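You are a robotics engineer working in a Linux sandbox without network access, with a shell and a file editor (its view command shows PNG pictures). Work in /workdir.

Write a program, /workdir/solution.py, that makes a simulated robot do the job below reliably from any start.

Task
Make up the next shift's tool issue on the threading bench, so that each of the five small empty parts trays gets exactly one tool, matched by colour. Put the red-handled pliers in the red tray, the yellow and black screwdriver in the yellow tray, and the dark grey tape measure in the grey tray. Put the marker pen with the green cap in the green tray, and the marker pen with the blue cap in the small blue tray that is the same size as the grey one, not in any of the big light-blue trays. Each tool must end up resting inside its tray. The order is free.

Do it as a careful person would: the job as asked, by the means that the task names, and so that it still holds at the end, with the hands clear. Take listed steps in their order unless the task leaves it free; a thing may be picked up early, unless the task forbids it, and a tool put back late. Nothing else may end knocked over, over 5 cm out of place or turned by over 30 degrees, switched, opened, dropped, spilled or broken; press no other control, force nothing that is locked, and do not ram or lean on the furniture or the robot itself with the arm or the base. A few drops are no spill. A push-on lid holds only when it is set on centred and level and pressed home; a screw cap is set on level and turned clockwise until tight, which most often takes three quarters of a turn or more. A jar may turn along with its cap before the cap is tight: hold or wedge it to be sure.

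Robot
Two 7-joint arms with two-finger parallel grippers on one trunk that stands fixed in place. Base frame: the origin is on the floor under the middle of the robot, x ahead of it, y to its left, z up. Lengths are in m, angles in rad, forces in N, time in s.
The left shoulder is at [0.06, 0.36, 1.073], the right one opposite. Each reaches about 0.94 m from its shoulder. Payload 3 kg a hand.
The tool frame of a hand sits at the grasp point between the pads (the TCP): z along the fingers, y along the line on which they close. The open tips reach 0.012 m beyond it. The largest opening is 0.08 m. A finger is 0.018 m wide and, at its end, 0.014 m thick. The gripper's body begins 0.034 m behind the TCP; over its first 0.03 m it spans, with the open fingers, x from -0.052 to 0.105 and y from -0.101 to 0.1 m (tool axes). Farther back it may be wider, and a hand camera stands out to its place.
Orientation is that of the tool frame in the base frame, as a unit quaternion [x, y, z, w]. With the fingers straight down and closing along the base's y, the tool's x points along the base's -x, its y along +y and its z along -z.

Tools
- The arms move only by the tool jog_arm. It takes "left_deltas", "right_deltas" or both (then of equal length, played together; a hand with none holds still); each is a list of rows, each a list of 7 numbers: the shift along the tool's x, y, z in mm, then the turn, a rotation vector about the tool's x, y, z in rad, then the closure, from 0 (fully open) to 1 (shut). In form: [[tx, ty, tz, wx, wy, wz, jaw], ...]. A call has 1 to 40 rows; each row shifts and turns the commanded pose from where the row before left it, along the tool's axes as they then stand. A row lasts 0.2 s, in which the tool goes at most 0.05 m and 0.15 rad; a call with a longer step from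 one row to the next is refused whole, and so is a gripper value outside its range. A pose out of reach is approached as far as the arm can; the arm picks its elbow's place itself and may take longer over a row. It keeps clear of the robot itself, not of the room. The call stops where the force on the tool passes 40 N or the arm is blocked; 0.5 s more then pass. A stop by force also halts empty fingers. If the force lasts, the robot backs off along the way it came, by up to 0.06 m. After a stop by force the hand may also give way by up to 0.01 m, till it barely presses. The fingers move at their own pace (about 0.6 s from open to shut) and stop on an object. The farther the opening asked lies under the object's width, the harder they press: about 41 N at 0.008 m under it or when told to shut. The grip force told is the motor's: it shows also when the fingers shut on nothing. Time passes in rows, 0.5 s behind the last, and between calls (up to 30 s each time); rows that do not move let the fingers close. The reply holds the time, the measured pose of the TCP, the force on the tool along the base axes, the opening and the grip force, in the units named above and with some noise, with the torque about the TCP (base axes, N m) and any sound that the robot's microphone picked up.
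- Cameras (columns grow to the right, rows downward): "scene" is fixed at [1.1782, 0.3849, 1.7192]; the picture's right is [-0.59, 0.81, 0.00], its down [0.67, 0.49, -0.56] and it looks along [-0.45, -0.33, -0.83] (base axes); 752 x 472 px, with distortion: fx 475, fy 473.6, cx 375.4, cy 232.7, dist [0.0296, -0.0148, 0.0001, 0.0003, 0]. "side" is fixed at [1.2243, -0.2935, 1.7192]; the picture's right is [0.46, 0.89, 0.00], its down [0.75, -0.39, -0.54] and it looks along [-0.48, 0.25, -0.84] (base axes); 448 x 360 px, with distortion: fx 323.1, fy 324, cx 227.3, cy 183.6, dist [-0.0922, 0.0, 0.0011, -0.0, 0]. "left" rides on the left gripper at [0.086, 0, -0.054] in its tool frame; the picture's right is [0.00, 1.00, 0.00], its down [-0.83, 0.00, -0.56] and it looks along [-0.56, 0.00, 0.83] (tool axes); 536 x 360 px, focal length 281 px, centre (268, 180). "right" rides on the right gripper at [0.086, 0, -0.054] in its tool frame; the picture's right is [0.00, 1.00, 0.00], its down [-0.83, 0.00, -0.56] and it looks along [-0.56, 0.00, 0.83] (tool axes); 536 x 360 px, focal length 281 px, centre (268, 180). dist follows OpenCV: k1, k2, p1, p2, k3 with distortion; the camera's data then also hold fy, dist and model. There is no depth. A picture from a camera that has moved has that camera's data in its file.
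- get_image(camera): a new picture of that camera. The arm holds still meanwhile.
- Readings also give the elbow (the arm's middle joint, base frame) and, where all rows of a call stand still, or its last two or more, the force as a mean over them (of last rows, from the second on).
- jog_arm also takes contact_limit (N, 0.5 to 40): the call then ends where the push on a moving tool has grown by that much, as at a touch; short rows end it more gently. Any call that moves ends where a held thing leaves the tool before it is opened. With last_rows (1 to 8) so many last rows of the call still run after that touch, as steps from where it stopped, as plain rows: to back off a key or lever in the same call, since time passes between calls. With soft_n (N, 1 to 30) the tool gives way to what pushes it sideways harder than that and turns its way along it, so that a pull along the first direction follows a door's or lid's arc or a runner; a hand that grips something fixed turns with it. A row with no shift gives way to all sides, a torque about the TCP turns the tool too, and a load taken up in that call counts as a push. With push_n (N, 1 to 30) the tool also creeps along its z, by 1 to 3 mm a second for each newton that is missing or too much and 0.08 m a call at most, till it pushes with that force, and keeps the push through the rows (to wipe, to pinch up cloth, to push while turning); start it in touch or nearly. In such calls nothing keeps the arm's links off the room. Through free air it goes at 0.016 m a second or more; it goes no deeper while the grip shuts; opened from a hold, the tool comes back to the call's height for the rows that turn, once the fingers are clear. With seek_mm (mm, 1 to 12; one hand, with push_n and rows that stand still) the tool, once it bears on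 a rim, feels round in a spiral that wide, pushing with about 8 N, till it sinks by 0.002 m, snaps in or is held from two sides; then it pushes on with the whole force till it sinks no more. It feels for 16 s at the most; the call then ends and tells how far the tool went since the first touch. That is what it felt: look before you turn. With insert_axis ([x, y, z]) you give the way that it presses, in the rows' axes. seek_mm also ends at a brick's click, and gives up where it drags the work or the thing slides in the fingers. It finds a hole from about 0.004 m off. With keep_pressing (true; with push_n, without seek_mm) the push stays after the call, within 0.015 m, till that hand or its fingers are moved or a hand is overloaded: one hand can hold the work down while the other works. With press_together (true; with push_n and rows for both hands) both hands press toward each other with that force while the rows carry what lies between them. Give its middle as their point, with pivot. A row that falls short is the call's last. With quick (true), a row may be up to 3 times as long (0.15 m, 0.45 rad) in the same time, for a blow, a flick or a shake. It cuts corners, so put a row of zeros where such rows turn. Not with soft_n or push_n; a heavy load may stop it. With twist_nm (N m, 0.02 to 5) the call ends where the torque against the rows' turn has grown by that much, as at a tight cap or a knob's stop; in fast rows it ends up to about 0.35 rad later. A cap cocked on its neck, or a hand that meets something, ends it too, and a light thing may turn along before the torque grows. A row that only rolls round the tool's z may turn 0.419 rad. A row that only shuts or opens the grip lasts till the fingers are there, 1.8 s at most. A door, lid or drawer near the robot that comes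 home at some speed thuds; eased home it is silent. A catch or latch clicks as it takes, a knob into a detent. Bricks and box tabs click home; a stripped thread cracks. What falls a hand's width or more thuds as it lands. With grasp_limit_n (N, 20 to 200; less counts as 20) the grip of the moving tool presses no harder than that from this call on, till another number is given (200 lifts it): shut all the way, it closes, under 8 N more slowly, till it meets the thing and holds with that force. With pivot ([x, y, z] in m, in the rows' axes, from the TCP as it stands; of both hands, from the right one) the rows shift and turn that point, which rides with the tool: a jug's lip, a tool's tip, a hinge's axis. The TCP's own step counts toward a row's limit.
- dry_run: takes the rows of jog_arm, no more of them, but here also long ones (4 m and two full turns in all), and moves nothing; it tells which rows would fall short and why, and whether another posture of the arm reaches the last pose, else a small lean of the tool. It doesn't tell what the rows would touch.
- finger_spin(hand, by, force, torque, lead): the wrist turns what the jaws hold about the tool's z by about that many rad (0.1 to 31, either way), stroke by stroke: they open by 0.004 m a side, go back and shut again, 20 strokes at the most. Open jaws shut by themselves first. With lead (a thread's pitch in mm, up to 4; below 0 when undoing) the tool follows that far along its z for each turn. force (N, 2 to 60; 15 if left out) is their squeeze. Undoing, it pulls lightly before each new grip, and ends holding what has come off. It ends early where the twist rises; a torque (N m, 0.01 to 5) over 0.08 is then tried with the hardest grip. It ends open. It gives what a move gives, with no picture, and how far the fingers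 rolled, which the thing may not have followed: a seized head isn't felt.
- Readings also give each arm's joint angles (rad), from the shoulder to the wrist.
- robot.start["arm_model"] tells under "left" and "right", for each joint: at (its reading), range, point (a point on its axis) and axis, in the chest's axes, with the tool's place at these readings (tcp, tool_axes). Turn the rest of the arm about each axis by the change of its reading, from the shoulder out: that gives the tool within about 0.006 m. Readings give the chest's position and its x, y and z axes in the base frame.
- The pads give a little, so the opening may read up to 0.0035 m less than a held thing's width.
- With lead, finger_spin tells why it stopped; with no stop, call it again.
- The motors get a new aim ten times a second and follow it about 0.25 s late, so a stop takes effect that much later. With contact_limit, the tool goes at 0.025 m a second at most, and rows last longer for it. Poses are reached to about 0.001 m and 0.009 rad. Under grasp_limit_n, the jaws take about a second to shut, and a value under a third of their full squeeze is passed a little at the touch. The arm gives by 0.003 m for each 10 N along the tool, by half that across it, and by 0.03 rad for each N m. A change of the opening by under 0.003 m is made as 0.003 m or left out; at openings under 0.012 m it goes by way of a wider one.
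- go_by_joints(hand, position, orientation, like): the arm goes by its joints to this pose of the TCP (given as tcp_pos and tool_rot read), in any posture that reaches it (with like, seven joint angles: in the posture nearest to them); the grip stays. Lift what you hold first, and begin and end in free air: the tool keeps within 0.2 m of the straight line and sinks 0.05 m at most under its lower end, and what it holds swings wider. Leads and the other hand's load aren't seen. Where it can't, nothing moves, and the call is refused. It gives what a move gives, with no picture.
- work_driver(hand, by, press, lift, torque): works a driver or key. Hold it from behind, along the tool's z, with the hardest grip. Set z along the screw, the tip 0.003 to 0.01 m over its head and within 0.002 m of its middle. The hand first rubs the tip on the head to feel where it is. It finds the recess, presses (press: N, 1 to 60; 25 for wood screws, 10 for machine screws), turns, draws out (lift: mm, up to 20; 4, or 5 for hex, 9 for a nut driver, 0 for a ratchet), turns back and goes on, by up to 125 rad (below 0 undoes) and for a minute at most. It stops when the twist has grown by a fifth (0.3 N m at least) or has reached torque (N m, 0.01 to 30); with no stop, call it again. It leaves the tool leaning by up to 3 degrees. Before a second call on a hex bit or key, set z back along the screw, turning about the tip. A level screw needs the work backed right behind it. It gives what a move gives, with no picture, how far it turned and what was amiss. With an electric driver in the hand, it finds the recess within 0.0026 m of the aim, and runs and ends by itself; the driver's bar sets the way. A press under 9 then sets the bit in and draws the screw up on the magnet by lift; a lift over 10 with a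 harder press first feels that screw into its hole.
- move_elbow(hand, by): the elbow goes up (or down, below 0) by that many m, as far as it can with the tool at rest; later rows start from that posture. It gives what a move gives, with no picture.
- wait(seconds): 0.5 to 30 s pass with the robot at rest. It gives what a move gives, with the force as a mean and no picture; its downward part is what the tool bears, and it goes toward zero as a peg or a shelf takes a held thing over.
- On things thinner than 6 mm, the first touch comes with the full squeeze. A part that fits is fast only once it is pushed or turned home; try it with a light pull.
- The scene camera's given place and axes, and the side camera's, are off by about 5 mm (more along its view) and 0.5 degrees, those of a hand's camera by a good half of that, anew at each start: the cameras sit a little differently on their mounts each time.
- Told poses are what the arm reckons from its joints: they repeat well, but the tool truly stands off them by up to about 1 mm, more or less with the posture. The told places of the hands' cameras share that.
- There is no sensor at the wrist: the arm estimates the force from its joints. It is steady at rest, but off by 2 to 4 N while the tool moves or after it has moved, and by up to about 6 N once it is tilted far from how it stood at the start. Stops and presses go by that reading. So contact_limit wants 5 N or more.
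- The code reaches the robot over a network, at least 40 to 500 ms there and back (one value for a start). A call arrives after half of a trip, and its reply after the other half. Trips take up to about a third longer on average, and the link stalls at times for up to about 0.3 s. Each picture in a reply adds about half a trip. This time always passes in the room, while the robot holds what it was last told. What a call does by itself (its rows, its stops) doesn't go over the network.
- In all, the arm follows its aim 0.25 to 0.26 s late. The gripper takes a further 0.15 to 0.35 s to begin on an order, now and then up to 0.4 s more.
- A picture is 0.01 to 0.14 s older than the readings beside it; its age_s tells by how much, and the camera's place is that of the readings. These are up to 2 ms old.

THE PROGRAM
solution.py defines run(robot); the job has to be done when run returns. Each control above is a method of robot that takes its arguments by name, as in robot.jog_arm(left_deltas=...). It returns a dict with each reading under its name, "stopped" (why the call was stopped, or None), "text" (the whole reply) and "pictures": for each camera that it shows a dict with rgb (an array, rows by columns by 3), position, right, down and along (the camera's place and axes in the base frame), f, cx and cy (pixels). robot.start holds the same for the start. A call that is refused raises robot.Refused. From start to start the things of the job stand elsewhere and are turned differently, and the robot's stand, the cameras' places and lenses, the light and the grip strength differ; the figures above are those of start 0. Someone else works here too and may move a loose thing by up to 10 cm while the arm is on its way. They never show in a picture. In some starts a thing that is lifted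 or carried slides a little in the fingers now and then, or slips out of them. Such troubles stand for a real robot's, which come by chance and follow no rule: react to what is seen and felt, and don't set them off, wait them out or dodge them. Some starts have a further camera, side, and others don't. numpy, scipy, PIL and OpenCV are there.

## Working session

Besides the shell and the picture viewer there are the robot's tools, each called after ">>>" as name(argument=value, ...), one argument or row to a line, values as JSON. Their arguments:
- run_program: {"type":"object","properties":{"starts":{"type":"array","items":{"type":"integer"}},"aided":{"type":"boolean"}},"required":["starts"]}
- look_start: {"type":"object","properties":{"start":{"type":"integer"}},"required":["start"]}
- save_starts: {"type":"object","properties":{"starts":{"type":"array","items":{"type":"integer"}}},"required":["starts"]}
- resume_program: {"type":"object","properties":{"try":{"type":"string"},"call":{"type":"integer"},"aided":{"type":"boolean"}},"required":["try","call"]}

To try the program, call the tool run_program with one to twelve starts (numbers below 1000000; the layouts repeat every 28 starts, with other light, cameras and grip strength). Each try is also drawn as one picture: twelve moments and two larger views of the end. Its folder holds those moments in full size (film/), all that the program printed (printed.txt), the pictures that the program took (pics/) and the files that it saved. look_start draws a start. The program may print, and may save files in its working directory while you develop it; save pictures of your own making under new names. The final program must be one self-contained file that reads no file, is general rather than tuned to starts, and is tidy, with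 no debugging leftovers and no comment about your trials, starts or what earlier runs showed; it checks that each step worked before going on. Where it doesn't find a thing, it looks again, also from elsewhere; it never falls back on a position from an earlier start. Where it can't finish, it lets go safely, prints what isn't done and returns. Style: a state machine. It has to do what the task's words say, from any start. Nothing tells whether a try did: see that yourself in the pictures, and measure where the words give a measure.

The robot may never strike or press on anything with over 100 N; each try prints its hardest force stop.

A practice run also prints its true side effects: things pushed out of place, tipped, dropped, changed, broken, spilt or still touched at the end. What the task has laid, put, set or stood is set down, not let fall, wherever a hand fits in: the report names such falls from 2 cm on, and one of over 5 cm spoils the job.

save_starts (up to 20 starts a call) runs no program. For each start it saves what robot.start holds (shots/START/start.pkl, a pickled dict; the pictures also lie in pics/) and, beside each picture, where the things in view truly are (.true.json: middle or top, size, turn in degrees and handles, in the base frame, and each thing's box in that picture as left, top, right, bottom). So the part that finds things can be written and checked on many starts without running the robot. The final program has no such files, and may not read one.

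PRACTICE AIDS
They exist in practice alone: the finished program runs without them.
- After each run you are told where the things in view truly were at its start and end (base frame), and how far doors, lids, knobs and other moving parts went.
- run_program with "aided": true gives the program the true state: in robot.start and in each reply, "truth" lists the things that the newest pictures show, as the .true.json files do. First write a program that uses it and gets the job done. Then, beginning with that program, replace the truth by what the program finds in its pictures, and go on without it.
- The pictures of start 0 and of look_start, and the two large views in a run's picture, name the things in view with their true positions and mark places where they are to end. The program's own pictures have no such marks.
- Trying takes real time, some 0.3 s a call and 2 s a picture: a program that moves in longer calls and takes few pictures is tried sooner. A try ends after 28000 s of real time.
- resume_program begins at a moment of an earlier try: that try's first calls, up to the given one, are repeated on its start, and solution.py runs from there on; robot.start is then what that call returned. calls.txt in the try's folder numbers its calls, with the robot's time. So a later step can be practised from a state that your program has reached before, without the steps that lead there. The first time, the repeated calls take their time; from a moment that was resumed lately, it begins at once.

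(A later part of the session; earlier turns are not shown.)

```bash
cd /workdir && cat dev/p2_vision.py
```

```text
# ---------------------------------------------------------------- pictures

def convex(pixels):
    return cv2.convexHull(np.clip(pixels, -4000, 4000).astype(np.float32))[:, 0]


def fill(image, polygon, value):
    cv2.fillConvexPoly(image, np.round(polygon * 16).astype(np.int32), value, cv2.LINE_8, 4)


def disc(radius):
    return cv2.getStructuringElement(cv2.MORPH_ELLIPSE, (2 * radius + 1,) * 2)


def sample(image, pixels):
    return cv2.remap(image, pixels.astype(np.float32), None, cv2.INTER_LINEAR)


def material_maps(image):
    """How much each pixel of a white-balanced picture looks like each material."""
    hue, saturation, value = cv2.split(cv2.cvtColor(image, cv2.COLOR_RGB2HSV))
    chroma = saturation * value
    red, green, blue = cv2.split(np.log(cv2.GaussianBlur(image, (0, 0), 1.0) + 8))

    def tint(centre, half):
        return ramp(np.abs((hue - centre + 180) % 360 - 180), half + 12, half)

    vivid = ramp(saturation, 0.15, 0.27) * ramp(chroma, 12, 24)
    neutral = ramp(saturation, 0.28, 0.14)
    maps = {
        "red": tint(0, 13) * vivid,
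        "green": tint(130, 32) * vivid,
        "blue": tint(212, 30) * vivid,
        "yellow": tint(55, 15) * np.maximum(ramp(chroma, 45, 70),
                                            ramp(chroma, 10, 25) * ramp(value, 180, 220)),
        "brown": (ramp(red - blue, 0.06, 0.14) * ramp(red - green, 0.02, 0.07)
                  * ramp(saturation, 0.6, 0.45) * ramp(value, 205, 165)),
        "white": neutral * ramp(value, 100, 170),
        "grey": neutral * ramp(value, 85, 155),
        "steel": ramp(saturation, 0.36, 0.2),
        "dark": ramp(value, 190, 135) * ramp(saturation, 0.65, 0.45),
    }
    maps["disc"] = neutral * (1 - maps["brown"])
    return {name: likeness.astype(np.float32) for name, likeness in maps.items()}


class View:
    """A picture as a pinhole camera sees it.

    clear marks the pixels that show the room, walls the height at which they meet a tray's wall.
    """

    def __init__(self, picture, bench, gains=None):
        self.focal = np.array([picture["f"], picture.get("fy", picture["f"])])
        self.centre = np.array([picture["cx"], picture["cy"]]) - 0.5
        axes = np.array([picture["right"], picture["down"], picture["along"]]).T
        self.told = frame(picture["position"])
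        self.told[:3, :3] = Rotation.from_matrix(axes).as_matrix()
        self.pose = self.told
        image = np.ascontiguousarray(picture["rgb"])
        if "dist" in picture:
            lens = np.diag([*self.focal, 1.0])
            lens[:2, 2] = self.centre
            image = cv2.undistort(image, lens, np.array(picture["dist"], float))
        image = cv2.GaussianBlur(image.astype(np.float32), (0, 0), 0.7)
        self.clear = np.pad(np.ones(np.subtract(image.shape[:2], 4), np.float32), 2)
        self.walls = np.zeros_like(self.clear)
        self.gains = self.white_balance(image, bench) if gains is None else gains
        self.image = image * self.gains
        self.materials = material_maps(self.image)

    def white_balance(self, image, bench):
        """Channel gains that make the bench top neutral."""
        spots = lattice(np.arange(0.63, 1.0, 0.01), np.arange(-0.55, 0.55, 0.01), [bench])[:, :, 0]
        colours = sample(image, self.project(spots)).reshape(-1, 3)
        top = colours.max(1)
        dull = colours[(top > 25) & (top < 170) & (np.ptp(colours, axis=1) < 0.25 * top)]
        if len(dull) < 50:
            return np.ones(3, np.float32)
        return (1 / np.median(dull / dull.mean(1, keepdims=True), axis=0)).astype(np.float32)

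    def correct(self, mount):
        self.pose = self.told @ motion(mount)

    def local(self, points):
        return (points - self.pose[:3, 3]) @ self.pose[:3, :3]

    def project(self, points):
        local = self.local(points)
        return local[..., :2] / np.maximum(local[..., 2:], 0.01) * self.focal + self.centre

    def ground(self, pixels, height):
        """Where the rays of these pixels meet a level plane."""
        rays = np.c_[(pixels - self.centre) / self.focal, np.ones(len(pixels))]
        rays = rays @ self.pose[:3, :3].T
        return self.pose[:3, 3] + rays * ((height - self.pose[2, 3]) / rays[:, 2:])

    def shows(self, pixels, heights):
        """Whether these pixels can show something that lies at these heights."""
        return (sample(self.clear, pixels) > 0.9) & (sample(self.walls, pixels) < heights)

    def hide(self, points):
        """Marks the pixels of a convex solid as not clear."""
        covered = np.zeros(self.clear.shape, np.uint8)
        fill(covered, convex(self.project(points)), 1)
        self.clear = self.clear * (1 - cv2.dilate(covered, disc(4)))

    def add_walls(self, tray):
        for height, *sides in tray.shape.sections:
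            sides = [placed(tray.pose, side) for side in sides]
            if self.local(sides[0])[:, 2].min() > 0.01:
                ring = np.zeros_like(self.walls)
                for side, value in zip(sides, (tray.pose[2, 3] + height, 0)):
                    fill(ring, convex(self.project(side)), value)
                self.walls = np.maximum(self.walls, ring)

    def hide_fingers(self, tool, opening):
        for side in (1, -1):
            points = finger_points(opening, side)
            self.hide(placed(tool, points[FINGER[:, 2] > -0.006]))
            self.hide(placed(tool, points[FINGER[:, 2] < 0] * (1.25, 1, 1)))

    def silhouettes(self, shape, pose):
        """(material, corner points, their pixels) round each part, from the farthest part on."""
        found = []
        for material, points in shape.parts:
            world = placed(pose, points)
            pixels = self.project(world)
            if self.local(world)[:, 2].min() > 0.01:
                ring = cv2.convexHull(pixels.astype(np.float32), returnPoints=False)[:, 0]
                distance = np.linalg.norm(world.mean(0) - self.pose[:3, 3])
                found.append((distance, material, points[ring], pixels[ring]))
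        return [entry[1:] for entry in sorted(found, key=lambda entry: -entry[0])]


# ---------------------------------------------------------------- camera calibration

PATCH = 12    # half the side of a matched patch, in mm


def bench_texture(view, grid):
    """The bench top as seen from straight above, without shading, and where that is usable."""
    pixels = view.project(grid)
    image = sample(view.image, pixels)
    usable = view.shows(pixels, grid[..., 2]) & (np.ptp(image, axis=2) < 0.25 * image.max(2) + 8)
    grey = np.log(image.mean(2) + 10)
    texture = cv2.GaussianBlur(grey, (0, 0), 1.0) - cv2.GaussianBlur(grey, (0, 0), 6)
    return texture, cv2.erode(usable.astype(np.uint8), np.ones((2 * PATCH + 1,) * 2, np.uint8))


def matching_spots(first, second, reach):
    """Rows of (row, column, row shift, column shift) of patches found in both textures."""
    border = PATCH + reach
    shared = np.pad((first[1] & second[1])[border:-border, border:-border], border)
    corners = cv2.goodFeaturesToTrack(first[0], 60, 0.003, PATCH, mask=shared, blockSize=7)
    spots = []
    for column, row in [] if corners is None else corners[:, 0].astype(int):
        patch, window = (texture[row - half:row + half + 1, column - half:column + half + 1]
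                         for texture, half in ((first[0], PATCH), (second[0], border)))
        match = cv2.matchTemplate(window, patch, cv2.TM_CCOEFF_NORMED)
        _, peak, _, (u, v) = cv2.minMaxLoc(match)
        if peak > 0.8 and 0 < u < 2 * reach and 0 < v < 2 * reach:
            fine = [0.5 * (a - b) / min(a + b - 2 * peak, -1e-6) for a, b in
                    (match[[v - 1, v + 1], u], match[v, [u - 1, u + 1]])]
            spots.append((row, column, v - reach + fine[0], u - reach + fine[1]))
    return np.array(spots).reshape(-1, 4)


def calibrate(views, side):
    """The error of a hand camera's mount and the bench's height that make its views agree.

    Returns None where the views share too little of the bench.
    """
    unknown = np.r_[np.zeros(6), BENCH_HEIGHT]
    xs, ys = np.arange(0.615, 1.0, 0.001), np.arange(-0.3, 0.3, 0.001) + 0.3 * side
    pairs = []

    def misfit(values):
        for view in views:
            view.correct(values)
        gaps = [(a.ground(in_a, values[6]) - b.ground(in_b, values[6]))[:, :2].ravel() / 0.0007
                for a, in_a, b, in_b in pairs]
        return np.concatenate([values[:3] / 0.003, values[3:6] / 0.006, *gaps])

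    for reach, loss in ((16, "soft_l1"), (5, "cauchy")):
        misfit(unknown)
        grid = lattice(xs, ys, [unknown[6]])[:, :, 0]
        textures = [bench_texture(view, grid) for view in views]
        pairs = []
        for i, j in zip(*np.triu_indices(len(views), 1)):
            spots = matching_spots(textures[i], textures[j], reach)
            here = grid[spots[:, 0].astype(int), spots[:, 1].astype(int)]
            there = here + np.c_[spots[:, 2:] * 0.001, np.zeros(len(spots))]
            pairs.append((views[i], views[i].project(here), views[j], views[j].project(there)))
        if sum(len(pair[1]) for pair in pairs) < 40:
            return None
        unknown = least_squares(misfit, unknown, loss=loss, x_scale=0.003).x
    return (unknown[:6], unknown[6]) if np.median(np.abs(misfit(unknown))) < 1.5 else None


def bench_end(view, side, bench):
    """The y of the bench's end on one side: the first edge that crosses its whole depth."""
    ys = side * np.arange(0.5, 0.74, 0.002)
    grid = lattice(np.arange(0.64, 1.0, 0.005), ys, [bench])[:, :, 0]
    image = np.log(sample(view.image, view.project(grid)) + 20)
    steps = np.percentile(np.abs(image[:, 3:] - image[:, :-3]).max(2), 35, axis=0)
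    return ys[1 + np.argmax(steps > 0.5 * steps.max())]


# ---------------------------------------------------------------- finding things

CELL = 0.003        # size of a cell of the top-down search
ON_BENCH = np.array([0.02, 0.02, 0.0003, 0.002, 0.002, 0.2])     # freedom of a pose in a fit
NEARLY_KNOWN = np.array([0.002, 0.002, 0.0003, 0.002, 0.002, 0.02])
PROPPED = np.array([0.02, 0.02, 0.01, 0.3, 0.2, 0.2])
IN_HAND = np.array([0.006, 0.001, 0.0015, 0.03, 0.12, 0.03])


def colour_agreement(shape, pose, views):
    """How well each part shows its material, and its surroundings don't."""
    sums = {}
    for view in views:
        labels, heights = np.zeros(view.clear.shape, np.uint8), np.zeros_like(view.walls)
        names = list(view.materials)
        for material, points, pixels in view.silhouettes(shape, pose):
            if material in names:
                fill(labels, pixels, names.index(material) + 1)
                fill(heights, pixels, placed(pose, points)[:, 2].mean() + 0.004)
        width = 0.005 * view.focal[0] / max(apart(pose, view.pose), 0.1)
        margin = np.ones((2 * round(width) + 1,) * 2, np.uint8)
        border = cv2.dilate(labels, margin) * (labels == 0)
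        shown = (view.clear > 0) & (view.walls < cv2.dilate(heights, margin))
        for label in np.unique(labels[labels > 0]):
            likeness = view.materials[names[label - 1]]
            zones = [(zone == label) & shown for zone in (labels, border)]
            total = np.array([(likeness[zone].sum(), zone.sum()) for zone in zones])
            sums[label] = sums.get(label, 0) + total
    rates = [inner[0] / inner[1] - 0.5 * outer[0] / max(outer[1], 1)
             for inner, outer in sums.values() if inner[1] > 30]
    return math.exp(np.log(np.maximum(rates, 0.02)).mean()) if rates else 0.0


def outline_samples(shape, pose, view):
    """Points along the model's visible edges: (in the model, outward normals, materials)."""
    parts = view.silhouettes(shape, pose)
    sides = []
    for _, _, pixels in parts:
        along = np.roll(pixels, -1, 0) - pixels
        length = np.maximum(np.linalg.norm(along, axis=1), 1e-6)
        sides.append((length, np.c_[along[:, 1], -along[:, 0]] / length[:, None]))
    spacing = max(3.0, sum(min(length.sum(), 3000) for length, _ in sides) / 500)
    found = [(np.zeros((0, 3)), np.zeros((0, 2)), np.zeros(0, str))]
    for i, ((material, points, _), (length, normals)) in enumerate(zip(parts, sides)):
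        ends = np.cumsum(length)
        marks = np.arange(spacing / 2, ends[-1], max(spacing, ends[-1] / 600))
        k = np.searchsorted(ends, marks)
        if not len(k):
            continue
        share = ((ends[k] - marks) / length[k])[:, None]
        spots = points[k] * share + np.roll(points, -1, 0)[k] * (1 - share)
        world = placed(pose, spots)
        pixels = view.project(world)
        keep = view.shows(pixels[None], world[:, 2] + 0.004)[0]
        for j, (other, _, corners) in enumerate(parts):
            if j > i or (j < i and other == material):
                beyond = (pixels + normals[k])[:, None] - corners
                keep &= (beyond * sides[j][1]).sum(2).max(1) > 0
        found.append((spots[keep], normals[k][keep], np.full(keep.sum(), material)))
    return [np.concatenate(column) for column in zip(*found)]


def edge_profiles(shape, pose, view, offsets):
    """Across each outline sample, the contrast at these pixel offsets, the same weighted by the
    materials on both sides, and how the sample moves across the edge with the pose."""
    points, normals, materials = outline_samples(shape, pose, view)
    if not len(points):
        return np.zeros((0, len(offsets))), np.zeros((0, len(offsets))), np.zeros((0, 6))
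    world = placed(pose, points)
    pixels = view.project(world)

    def across(shift):
        return pixels[:, None] + (offsets + shift)[:, None] * normals[:, None]

    inner, outer = sample(view.image, across(-1)), sample(view.image, across(1))
    contrast = np.linalg.norm(inner - outer, axis=2) / ((inner + outer).mean(2) / 2 + 60)
    for shift in (-2, 2):
        contrast *= view.shows(across(shift), world[:, 2:] + 0.008)
    strength = contrast.copy()
    for material in set(materials) & set(view.materials):
        rows, likeness = materials == material, view.materials[material]
        strength[rows] *= ((0.3 + 0.7 * sample(likeness, across(-2.5)[rows]))
                           * (1 - 0.4 * sample(likeness, across(2.5)[rows])))
    slopes = [((view.project(placed(pose @ motion(1e-4 * unit), points)) - pixels) * normals).sum(1)
              for unit in np.eye(6)]
    return contrast, strength, np.transpose(slopes) / 1e-4


def fit(shape, guess, views, freedom=ON_BENCH, reaches=(10, 5, 3), pivot=(0.0, 0.0, 0.0)):
    """Moves a model from a guess until its outline lies on the edges in the views.

    freedom tells how far it is likely to shift along and turn about its axes, at the pivot.
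    """
    lever = np.eye(6)
    lever[:3, 3:] = np.cross(np.eye(3), pivot)
    pose, weight = guess, np.linalg.inv(lever @ np.diag(freedom ** 2) @ lever.T)
    for reach in (*reaches, None):
        offsets = np.arange(-1.5, 1.6, 0.5) if reach is None else np.arange(-reach, reach + 0.1, 0.5)
        contrast, strength, slopes = (np.concatenate(column) for column in zip(
            *[edge_profiles(shape, pose, view, offsets) for view in views]))
        if len(slopes) < 25:
            return Thing(shape, pose)
        if reach is None:
            edges = ramp(contrast.max(1), 0.04, 0.1).mean()
            return Thing(shape, pose, colour_agreement(shape, pose, views), float(edges))
        so_far, step = step_between(guess, pose), np.zeros(6)
        for blur in np.linspace(0.7, 0.35, 8) * reach:
            miss = offsets - (slopes @ step)[:, None]
            pull = strength ** 3 * np.exp(-0.5 * (miss / blur) ** 2)
            target = (pull @ offsets) / (pull.sum(1) + 1e-12)
            trust = pull.max(1) / (pull.max(1) + 0.08 ** 3)
            trust *= 30 / len(trust) / (blur ** 2 + (target - slopes @ step) ** 2)
            step = np.linalg.solve(slopes.T @ (trust[:, None] * slopes) + weight,
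                                   slopes.T @ (trust * target) - weight @ so_far)
        pose = pose @ motion(step)


def top_view_kernels(shape, yaw):
    """For each material, the weights that rate a place by its colours from straight above."""
    size = 2 * math.ceil(np.linalg.norm(shape.points[:, :2], axis=1).max() / CELL) + 7
    labels = np.zeros((3 * size,) * 2, np.uint8)
    names = sorted({material for material, _ in shape.parts} - {"plain", "disc"})
    for material, points in sorted(shape.parts, key=lambda part: part[1][:, 2].max()):
        if material != "plain":
            cells = placed(frame(yaw=yaw), points)[:, 1::-1] * 3 / CELL + 3 * size // 2
            fill(labels, convex(cells), names.index(material) + 1 if material in names else 255)
    border = cv2.dilate(labels * (labels < 255), disc(6)) * (labels == 0)
    kernels = {}
    for label, name in enumerate(names, 1):
        inner, outer = labels == label, border == label
        weights = (inner / inner.sum() - 0.5 * outer / outer.sum()).astype(np.float32)
        kernels[name] = weights.reshape(size, 3, size, 3).sum((1, 3))
    return kernels


def likely_poses(shape, views, bench, count):
    """The level poses at which the colours seen from above best suit a model."""
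    xs, ys = np.arange(*AREA_X, CELL), np.arange(*AREA_Y, CELL)
    grid = lattice(xs, ys, [bench + shape.face])[:, :, 0]
    seen = []
    for view in views:
        pixels = view.project(grid)
        nearness = np.linalg.norm(view.local(grid), axis=2).astype(np.float32) ** -6
        seen.append((view, pixels, view.shows(pixels, grid[..., 2] + 0.004) * nearness))
    cover = np.maximum(sum(weight for _, _, weight in seen), 1e-3)
    maps = {name: sum(sample(view.materials[name], pixels) * weight for view, pixels, weight in seen)
            / cover for name in top_view_kernels(shape, 0.0)}
    yaws = np.radians(np.arange(0, 180 if shape.symmetric else 360, 6))
    scores = []
    for yaw in yaws:
        rates = [cv2.filter2D(maps[name], -1, kernel, borderType=cv2.BORDER_CONSTANT)
                 for name, kernel in top_view_kernels(shape, yaw).items()]
        scores.append(np.maximum(rates, 0.02).prod(0) ** (1 / len(rates)))
    scores = np.array(scores) * ((xs > BENCH_X[0]) & (xs < BENCH_X[1]))[:, None]
    poses = []
    while len(poses) < count and scores.max() > 0.2:
        turn, row, column = np.unravel_index(scores.argmax(), scores.shape)
        poses.append(frame((xs[row], ys[column], bench + shape.rest), yaws[turn]))
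        scores[np.arange(turn - 4, turn + 5) % len(yaws),
               max(row - 8, 0):row + 9, max(column - 8, 0):column + 9] = 0
    return poses


def best_of(things):
    return max(things, key=lambda thing: thing.merit, default=None)


def refit(thing, views, freedom=ON_BENCH):
    """The best of the fits that begin at a thing's pose and a little to each side of it."""
    shifts = ((0, 0, 0), (0.007, 0, 0), (-0.007, 0, 0), (0, 0.007, 0), (0, -0.007, 0))
    fits = [fit(thing.shape, thing.pose @ frame(shift), views, freedom) for shift in shifts]
    return max(fits, key=lambda found: found.merit - 4 * apart(found.pose, thing.pose))
```

```bash
cd /workdir && cat dev/p3_plan.py
```

```text
# ---------------------------------------------------------------- what is known of the bench

class Bench:
    """The bench's height and ends, and the trays and tools last seen on it, by name."""
    TRAVEL = 0.09      # the lowest point of a travelling hand keeps this far over the bench
    FENCE = 0.12       # height of what stands beyond the bench's ends

    def __init__(self):
        self.height, self.ends = BENCH_HEIGHT, (-0.55, 0.55)
        self.trays, self.tools = {}, {}
        self.misses = []         # poses of the hand at which a grasp failed

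    def things(self, but=None):
        return [thing for name, thing in {**self.trays, **self.tools}.items() if name != but]

    def support(self, position):
        """The height of the surface under a place: the bench or the floor of a tray."""
        in_tray = any(tray.shape.room(tray.local(position)) > 0 for tray in self.trays.values())
        return self.height + TrayShape.FLOOR * in_tray

    def clearance(self, points, but=None):
        """Distance of points from all that stands on the bench and beyond its ends."""
        short_of_end = np.minimum(points[..., 1] - self.ends[0], self.ends[1] - points[..., 1])
        distance = corner_distance(short_of_end + 0.04, points[..., 2] - self.height - self.FENCE)
        for thing in self.things(but):
            local = thing.local(points)
            near = ((np.abs(local[..., 0]) < thing.shape.half[0] + 0.03)
                    & (np.abs(local[..., 1]) < thing.shape.half[1] + 0.03))
            distance[near] = np.minimum(distance[near], thing.shape.distance(local[near]))
        return distance

    def travelling(self, pose, points):
        """The pose, raised or lowered until the points that ride with it are at travel height."""
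        return raised(pose, self.height + self.TRAVEL - placed(pose, points)[:, 2].min())

    def short_of_edges(self, points):
        """How far points keep inside the bench's edges."""
        x, y = points[..., 0], points[..., 1]
        return np.min([x - BENCH_X[0], BENCH_X[1] - x, y - self.ends[0], self.ends[1] - y], axis=0)

    def is_done(self, name):
        """Whether a tool was seen on the floor of its own tray."""
        if name not in self.tools or TRAY_OF[name] not in self.trays:
            return False
        tool, tray = self.tools[name], self.trays[TRAY_OF[name]]
        outline = tray.local(tool.outline())
        return (tray.shape.room(outline).min() > -0.008
                and outline[:, 2].max() < TrayShape.FLOOR + tool.shape.rest + 0.015)

    def find_tray(self, name, views):
        shape = TRAYS[name]
        tray = best_of([fit(shape, pose, views)
                        for pose in likely_poses(shape, views, self.height, 3)])
        tray = tray and refit(tray, views)
        return tray if tray and tray.credible else None

    def review_trays(self, view, position):
        """Corrects the trays that stand close to a place by what a view shows of them."""
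        for name, tray in self.trays.items():
            if tray.shape.beside(tray.local(position)) < 0.06:
                found = fit(tray.shape, tray.pose, [view], NEARLY_KNOWN)
                self.trays[name] = found if found.credible else tray

    def with_walls(self, views):
        """Copies of the views that know what the trays' walls hide."""
        views = [copy.copy(view) for view in views]
        for view, tray in itertools.product(views, self.trays.values()):
            view.add_walls(tray)
        return views

    def has_room(self, tool):
        """Whether a tool can lie there: on the bench, not through a wall or a tool found before."""
        spine = placed(tool.pose, np.outer(np.linspace(-1, 1, 40), (tool.shape.half[0], 0, 0)))
        return (spine[:, 2].min() > self.height - 0.002 and self.short_of_edges(spine).max() > 0
                and not any(tray.shape.is_pierced_by(tray.local(spine))
                            for tray in self.trays.values())
                and all((other.shape.beside(other.local(tool.outline())) < 0.004).mean() < 0.6
                        for other in self.tools.values()))

    def best_fits(self, fits, views, freedom):
        """The best few of these fits that are possible, each refined."""
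        fits = sorted(filter(self.has_room, fits), key=lambda tool: -tool.merit)[:2]
        fits = [refit(tool, views, freedom) for tool in fits if tool.merit > 1.0]
        return [tool for tool in fits if tool.credible and self.has_room(tool)]

    def candidates(self, name, views):
        """Where a tool may be: flat on the bench or in a tray, or else propped on something."""
        level = []
        for shape in TOOLS[name]:
            fits = [fit(shape, raised(pose, self.support(pose[:3, 3]) - self.height), views)
                    for pose in likely_poses(shape, views, self.height, 4)]
            level += self.best_fits(fits, views, ON_BENCH)
            if any(tool.edges > 0.96 and tool.merit > 1.5 for tool in level):
                return level
        fits = [fit(shape, pose @ frame(pitch=pitch), views, PROPPED, (12, 8, 5, 3))
                for shape in (TOOLS[name][0], *TOOLS[name][0].leaning)
                for height, slope in ((0.02, 0.3), (0.045, 0.5))
                for pose in likely_poses(shape, views, self.height + height, 3)
                for pitch in (-slope, 0.0, slope)]
        least = max([tool.merit + 0.05 for tool in level], default=0)
        return level + [tool for tool in self.best_fits(fits, views, PROPPED) if tool.merit > least]

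    def read(self, views):
        """Finds the trays and tools anew; tells whether all are there."""
        self.trays = {name: tray for name in TRAYS if (tray := self.find_tray(name, views))}
        self.tools, views = {}, self.with_walls(views)
        found = [(name, tool) for name in TOOLS for tool in self.candidates(name, views)]
        for name, tool in sorted(found, key=lambda entry: -entry[1].merit):
            if name not in self.tools and self.has_room(tool):
                self.tools[name] = tool
        return len(self.things()) == len(TRAYS) + len(TOOLS)


# ---------------------------------------------------------------- an arm

class Arm:
    """An arm's newest readings, its camera's calibration, and what it can reach."""
    SHOULDER = np.array([0.06, 0.36, 0.0])     # of the left arm, from the chest
    HAND, WRIST_OFFSET, SPAN = 0.207, 0.088, 0.715
    TWIST_MIDDLE, TWIST_RANGE = -0.785, 2.6

    def __init__(self, name, side, readings):
        self.name, self.side = name, side
        self.shoulder = np.array(readings["chest position"]) + self.SHOULDER * (1, side, 1)
        self.mount, self.gains, self.sees = np.zeros(6), None, True
        self.opening = MAX_OPENING
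        self.update(readings)

    def update(self, readings):
        self.pose = frame(readings[self.name + "_tcp_pos"])
        self.pose[:3, :3] = Rotation.from_quat(readings[self.name + "_tool_rot"]).as_matrix()
        self.gap = readings[self.name + "_finger_gap"]
        self.joints = readings[self.name + "_joint angles"]

    def may_reach(self, thing):
        return np.linalg.norm(thing.pose[:2, 3] - self.shoulder[:2]) < 0.96

    def hub(self, poses):
        """From the shoulder to where the last two joints meet the tool's axis."""
        return poses[..., :3, 3] - self.HAND * poses[..., :3, 2] - self.shoulder

    def yaw(self, poses):
        """The hand's turn about its axis as the wrist makes it, and the middle of its range."""
        hub, upright = self.hub(poses), poses @ DOWN
        middle = np.arctan2(hub[..., 1], hub[..., 0]) + self.side * self.TWIST_MIDDLE
        yaw = np.arctan2(upright[..., 1, 0] - upright[..., 0, 1],
                         upright[..., 0, 0] + upright[..., 1, 1])
        return middle + wrapped(yaw - middle), middle

    def swing(self, starts, ends):
        return np.abs(self.yaw(ends)[0] - self.yaw(starts)[0])

    def spare(self, poses):
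        """How much reach (m) and wrist twist (rad) are left at these poses."""
        hub = self.hub(poses)
        depth = (hub * poses[..., :3, 2]).sum(-1)
        span = np.hypot(depth, np.sqrt((hub ** 2).sum(-1) - depth ** 2) - self.WRIST_OFFSET)
        return self.SPAN - span, self.TWIST_RANGE - np.abs(np.subtract(*self.yaw(poses)))

    def stance(self, pose):
        """Position, lean (a rotation vector) and yaw: the terms in which paths run straight."""
        yaw = self.yaw(pose)[0]
        lean = Rotation.from_matrix((pose @ DOWN @ frame(yaw=-yaw))[:3, :3]).as_rotvec()
        return np.r_[pose[:3, 3], lean, yaw]

    def station(self, x, y, z, yaw, lean):
        """A pose to look from, given for the right arm with y outward; lean points it ahead."""
        return frame((x, self.side * y, z), pitch=-lean) @ frame(yaw=-self.side * yaw) @ DOWN

    def way(self, start, end, pace, turn):
        """The poses after start on the way to end, at most pace (m) and turn (rad) apart."""
        first, last = self.stance(start), self.stance(end)
        count = math.ceil(max(apart(start, end) / pace, np.linalg.norm((last - first)[3:]) / turn, 1))
        return [motion(stance) @ frame(yaw=stance[6]) @ DOWN
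                for stance in np.linspace(first, last, count + 1)[1:]]

    def rows(self, targets, pace, turn):
        """Rows of jog_arm that lead through these poses."""
        poses = [self.pose]
        for target in targets:
            poses += self.way(poses[-1], target, pace, turn)
        return [self.row(step_between(*pair)) for pair in zip(poses, poses[1:])]

    def row(self, step=np.zeros(6)):
        return np.r_[1000 * step[:3], step[3:], 1 - self.opening / MAX_OPENING].tolist()


# ---------------------------------------------------------------- planning

IMPOSSIBLE = 100.0      # a plan that costs this much breaks a limit
RELEASE_PLAY = 0.007    # how much wider than the tool the fingers open to let go
TRUSTED = 1.5           # the merit from which a fit in the fingers is believed
LOOK_BACK = frame((0.0, 0.0, -0.12))    # from a grasp to the pose from which it is checked


def strain(spare, scale, weight):
    """The cost of having only so much to spare before a limit."""
    return np.where(spare > 0, weight * np.exp(-np.abs(spare) / scale),
                    IMPOSSIBLE + weight - 20 * spare / scale)


def cheapest(cost, bounds):
    """Minimises a cost within bounds by evolution; cost takes one array for each variable."""
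    random = np.random.default_rng(0)
    low, high = np.transpose(bounds)
    crowd = random.uniform(low, high, (400, len(low)))
    costs = cost(*crowd.T)
    for spread in np.geomspace(0.3, 0.02, 22):
        best = np.argsort(costs)[:20]
        first, second, third = crowd[random.choice(best, (3, 120))]
        noise = random.normal(0, spread, first.shape) * (random.random(first.shape) < 0.25)
        children = np.clip(first + 0.6 * (second - third) + noise * (high - low), low, high)
        crowd, costs = np.vstack([crowd[best], children]), np.r_[costs[best], cost(*children.T)]
    return crowd[costs.argmin()], costs.min()


@dataclass
class Grip:
    """hold is the hand's pose in the tool's axes once it is held, grasp the same on the bench."""
    hold: np.ndarray
    grasp: np.ndarray
    width: float
    opening: float


class Errand:
    """One tool's way to its tray, or to a free spot on the bench, in the hand of one arm."""

    def __init__(self, bench, name, arm, spot=None):
        self.bench, self.name, self.arm, self.spot = bench, name, arm, spot
        self.tool = bench.tools[name]
        self.shape = self.tool.shape.squeezed
        self.grip = self.set_down = None
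        self.cost = math.inf
        self.bias = np.eye(4)     # from the held tool to where its fit to a picture lies

    def is_held(self):
        return 0.5 * self.grip.width - 0.003 < self.arm.gap < self.grip.width + 0.008

    def load(self):
        """Points of the hand and of the tool in it, in the hand's axes."""
        return np.vstack([hand_points(self.grip.width),
                          placed(np.linalg.inv(self.grip.hold), self.shape.points)])

    def held_pose(self):
        return self.arm.pose @ np.linalg.inv(self.grip.hold)

    def hide_tool(self, view):
        for _, points in self.shape.parts:
            view.hide(placed(self.held_pose(), points))

    def fit_in_hand(self, view, slides):
        """The best fit of the tool in the fingers, where it may have slid or drooped."""
        pivot, pose = self.grip.hold[:3, 3], self.held_pose() @ self.bias
        moves = [(slide, 0.0) for slide in slides] + [(0.0, 0.15), (0.0, -0.15)]
        fits = [fit(self.shape, pose @ frame(pivot + (slide, 0, 0), pitch=droop) @ frame(-pivot),
                    [view], IN_HAND, (16, 8, 4, 3), pivot) for slide, droop in moves]
        return max(fits, key=lambda tool: tool.merit - 3 * apart(tool.pose, pose))

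    def note_hold(self, view):
        """Learns how the tool looks when just gripped; a large offset means that it was moved."""
        tool = self.fit_in_hand(view, (0.0, 0.01, -0.01, 0.025, -0.025, 0.04, -0.04))
        if tool.credible and apart(tool.pose, self.held_pose()) < 0.014:
            self.bias = np.linalg.inv(self.held_pose()) @ tool.pose
        elif tool.merit > TRUSTED:
            self.grip.hold = np.linalg.inv(tool.pose) @ self.arm.pose

    def measure_hold(self, view):
        """Corrects the hold by how far the tool has moved in the fingers."""
        tool = self.fit_in_hand(view, (0.0, 0.01, -0.01))
        if tool.merit > TRUSTED:
            self.grip.hold = self.bias @ np.linalg.inv(tool.pose) @ self.arm.pose

    def way_up(self):
        """Poses up to travel height; near the bench's edge they first lead inward, low down."""
        bench, middle = self.bench, self.held_pose()[:2, 3]
        low, high = np.transpose([BENCH_X, bench.ends])
        inward = np.clip(middle, low + 0.1, high - 0.1) - middle
        poses = frame(np.outer(np.linspace(0, 1, 9), (*inward, 0))) @ raised(self.arm.pose, 0.012)
        free = ((bench.clearance(placed(poses, self.load()), self.name).min(-1) > 0.015)
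                & (self.arm.spare(poses)[0] > 0.005))
        last = poses[max(np.cumprod(free).sum() - 1, 0)]
        return [poses[0], last, bench.travelling(last, self.load())]

    def way_over(self):
        """Poses to above the set-down; hand and tool keep at travel height in each of them."""
        arm = self.arm
        return [self.bench.travelling(pose, self.load())
                for pose in (arm.pose, *arm.way(arm.pose, self.set_down, 0.1, 0.29))]

    def fall(self):
        """How far the tool would fall if it were let go now."""
        return self.held_pose()[2, 3] - self.shape.rest - self.site()[0][2, 3]

    def pose_cost(self, poses, support, *openings):
        """What it costs to have the hand at these poses: its reach, lean and clearance."""
        reach, twist = self.arm.spare(poses)
        lean = np.arccos(np.clip(-poses[..., 2, 2], -1, 1))
        points = placed(poses, hand_points(*openings))
        return (strain(reach, 0.008, 5) + strain(twist, 0.15, 4) + 3 * lean ** 2
                + strain(0.65 - lean, 0.05, 2)
                + strain(points[..., 2].min(-1) - support - 0.002, 0.001, 1)
                + strain(self.bench.clearance(points, self.name).min(-1) - 0.001, 0.003, 10))

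    def grip_from(self, flip, choice, pitch, roll, bite, play):
        """Grips with the costs that are their own."""
        shape, choice = self.shape, np.asarray(choice, int)
        place, width, cost = shape.grips[choice].T
        loose_width = self.tool.shape.grips[choice, 1]
        tip = np.stack([place, 0 * place, 0.009 * np.abs(np.sin(pitch)) - bite], -1)
        hold = frame(tip, flip, pitch) @ frame((0, 0, TIP)) @ DOWN
        play = np.minimum(play, (MAX_OPENING - loose_width) / 2)
        opening = loose_width + 2 * play
        cost = cost + 4 * ramp(bite, *shape.bite) ** 2 + strain(play - 0.003, 0.003, 4)
        return Grip(hold, frame(roll=roll) @ hold, width, opening), cost + 8 * roll ** 2

    def grip_bounds(self):
        shape = self.shape
        roll = 0.4 * shape.rolls
        return [(0, len(shape.grips) - 0.01), (-0.6, 0.6), (-roll, roll), sorted(shape.bite),
                (0.0035, max(0.014, shape.top * 0.6))]

    def grasp_cost(self, grip):
        poses = self.tool.pose @ grip.grasp
        misses = sum(apart(poses, miss) < 0.007 for miss in self.bench.misses)
        support = self.bench.support(self.tool.pose[:3, 3])
        return (self.pose_cost(poses, support, grip.opening, grip.width)
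                + strain(self.arm.spare(poses @ LOOK_BACK)[0], 0.004, 1) + 10 * misses)

    def site(self):
        """The middle of the surface to set the tool on, and how far from it the tool may lie."""
        if self.spot is not None:
            return frame((0.72, self.spot, self.bench.height)), (0.08, 0.15, math.pi / 2)
        tray = self.bench.trays[TRAY_OF[self.name]]
        turn = 0.9 if self.shape.half[0] > tray.shape.floor[1] else math.pi / 2
        return raised(tray.pose, TrayShape.FLOOR), (*tray.shape.floor - self.shape.half, turn)

    def room(self, points):
        """How far points keep from where the tool must not lie."""
        if self.spot is None:
            tray = self.bench.trays[TRAY_OF[self.name]]
            return tray.shape.room(tray.local(points)) + 0.002
        gaps = [thing.shape.beside(thing.local(points)) for thing in self.bench.things(self.name)]
        return 0.3 * (np.min([*gaps, self.bench.short_of_edges(points)], axis=0) - 0.01)

    def set_down_from(self, grip, turn, x, y, yaw, pitch, roll, drop):
        """The hand's poses at which to let go, with their costs."""
        shape, site = self.shape, self.site()[0]
        aslant = np.abs([pitch, roll * (not shape.rolls)])
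        fall = drop + shape.half @ np.sin(aslant)
        tool = site @ frame(np.stack([x, y, shape.rest + fall], -1), turn + yaw, pitch, roll)
        cost = ((fall / 0.008) ** 2 + shape.poise * (aslant ** 2).sum(0) + strain(0.04 - fall, 0.003, 5)
                + strain(self.room(placed(tool, shape.outline)).min(-1), 0.004, 5))
        hand = tool @ grip.hold
        return hand, cost + self.pose_cost(hand, site[2, 3], grip.width + RELEASE_PLAY)

    def set_down_bounds(self):
        reaches = [max(reach, 0.004) for reach in self.site()[1]]
        return [(-reach, reach) for reach in (*reaches, 0.5, 0.6)] + [(0.0, 0.035)]

    def plan(self):
        """Chooses the grip and the set-down together."""
        for (flip, flip_cost), turn in itertools.product(self.shape.turns, (0.0, math.pi)):
            def cost(*values):
                grip, grip_cost = self.grip_from(flip, *values[:5])
                hand, set_down_cost = self.set_down_from(grip, turn, *values[5:])
                swing = self.arm.swing(self.tool.pose @ grip.grasp, hand)
                return flip_cost + grip_cost + self.grasp_cost(grip) + set_down_cost + 0.3 * swing

            values, total = cheapest(cost, self.grip_bounds() + self.set_down_bounds())
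            if total < self.cost:
                self.grip, self.cost = self.grip_from(flip, *values[:5])[0], total
                self.set_down = self.set_down_from(self.grip, turn, *values[5:])[0]
        return self

    def plan_set_down(self):
        """Chooses the set-down for the tool as it is held; tells whether there is one."""
        choices = []
        for turn in (0.0, math.pi):
            values, total = cheapest(lambda *values: self.set_down_from(self.grip, turn, *values)[1],
                                     self.set_down_bounds())
            pose = self.set_down_from(self.grip, turn, *values)[0]
            choices.append((total + self.arm.swing(self.set_down, pose), pose))
        total, pose = min(choices, key=lambda choice: choice[0])
        if total < IMPOSSIBLE:
            self.set_down = pose
        return total < IMPOSSIBLE


class Drag(Errand):
    """A stroke of the shut fingertips on top of a tool that is too hemmed in to be gripped."""
    TIPS = np.array([0.007, 0.012])     # the part of their ends that may bear on it
    RISK = 10.0                         # what a stroke costs beyond a grip

    def __init__(self, bench, name, arm, spot=None):
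        super().__init__(bench, name, arm, spot)
        self.stroke = None

    def crowding(self, shift):
        """The cost of how close the tool would lie to other things after a shift."""
        outline = self.tool.outline() + shift[..., None, :]
        gaps = np.minimum(self.bench.clearance(outline, self.name), 0.03)
        return (100 * np.exp(-gaps / 0.01).mean(-1)
                + strain(self.bench.short_of_edges(outline).min(-1), 0.01, 10))

    def stroke_from(self, yaw, pitch, roll, x, y, shift_x, shift_y):
        """The hand's pose on the tool and its stroke, which is longer where the tool rolls."""
        tool, bearing = self.tool, np.stack([x, y], -1)
        hand = (frame(placed(tool.pose, tool.shape.crown)[0], 0.0, pitch, roll) @ frame(yaw=yaw)
                @ DOWN @ frame(np.stack([-x, -y, 0 * x - TIP], -1)))
        shift, across = np.stack([shift_x, shift_y, 0 * x], -1), tool.pose[:3, 1] * (1, 1, 0)
        rolled = np.multiply.outer(shift @ across, across) * tool.shape.rolls
        bearing = bearing - (rolled[..., None, :] @ hand[..., :3, :2])[..., 0, :]
        grip = Grip(None, np.linalg.inv(tool.pose) @ hand, 0.0, 0.0)
        cost = (self.grasp_cost(grip) + 10 * (pitch ** 2 + roll ** 2)
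                + self.pose_cost(frame(shift + rolled) @ hand, self.bench.height, 0.0)
                + strain((self.TIPS - np.abs(bearing)).min(-1), 0.002, 2)
                + 60 * np.linalg.norm(shift, axis=-1) + self.crowding(shift))
        return grip, shift + rolled, cost

    def plan(self):
        """Chooses the stroke; one that gains no room counts as impossible."""
        reaches = (2 * math.pi, 0.5, 0.5, *self.TIPS, 0.035, 0.035)
        values, total = cheapest(lambda *values: self.stroke_from(*values)[2],
                                 [(-reach, reach) for reach in reaches])
        self.grip, self.stroke, _ = self.stroke_from(*values)
        before, after = self.crowding(np.zeros(3)), self.crowding(np.r_[values[5:], 0.0])
        self.cost = self.RISK + total - after if after < before - 2 else math.inf
        return self
```

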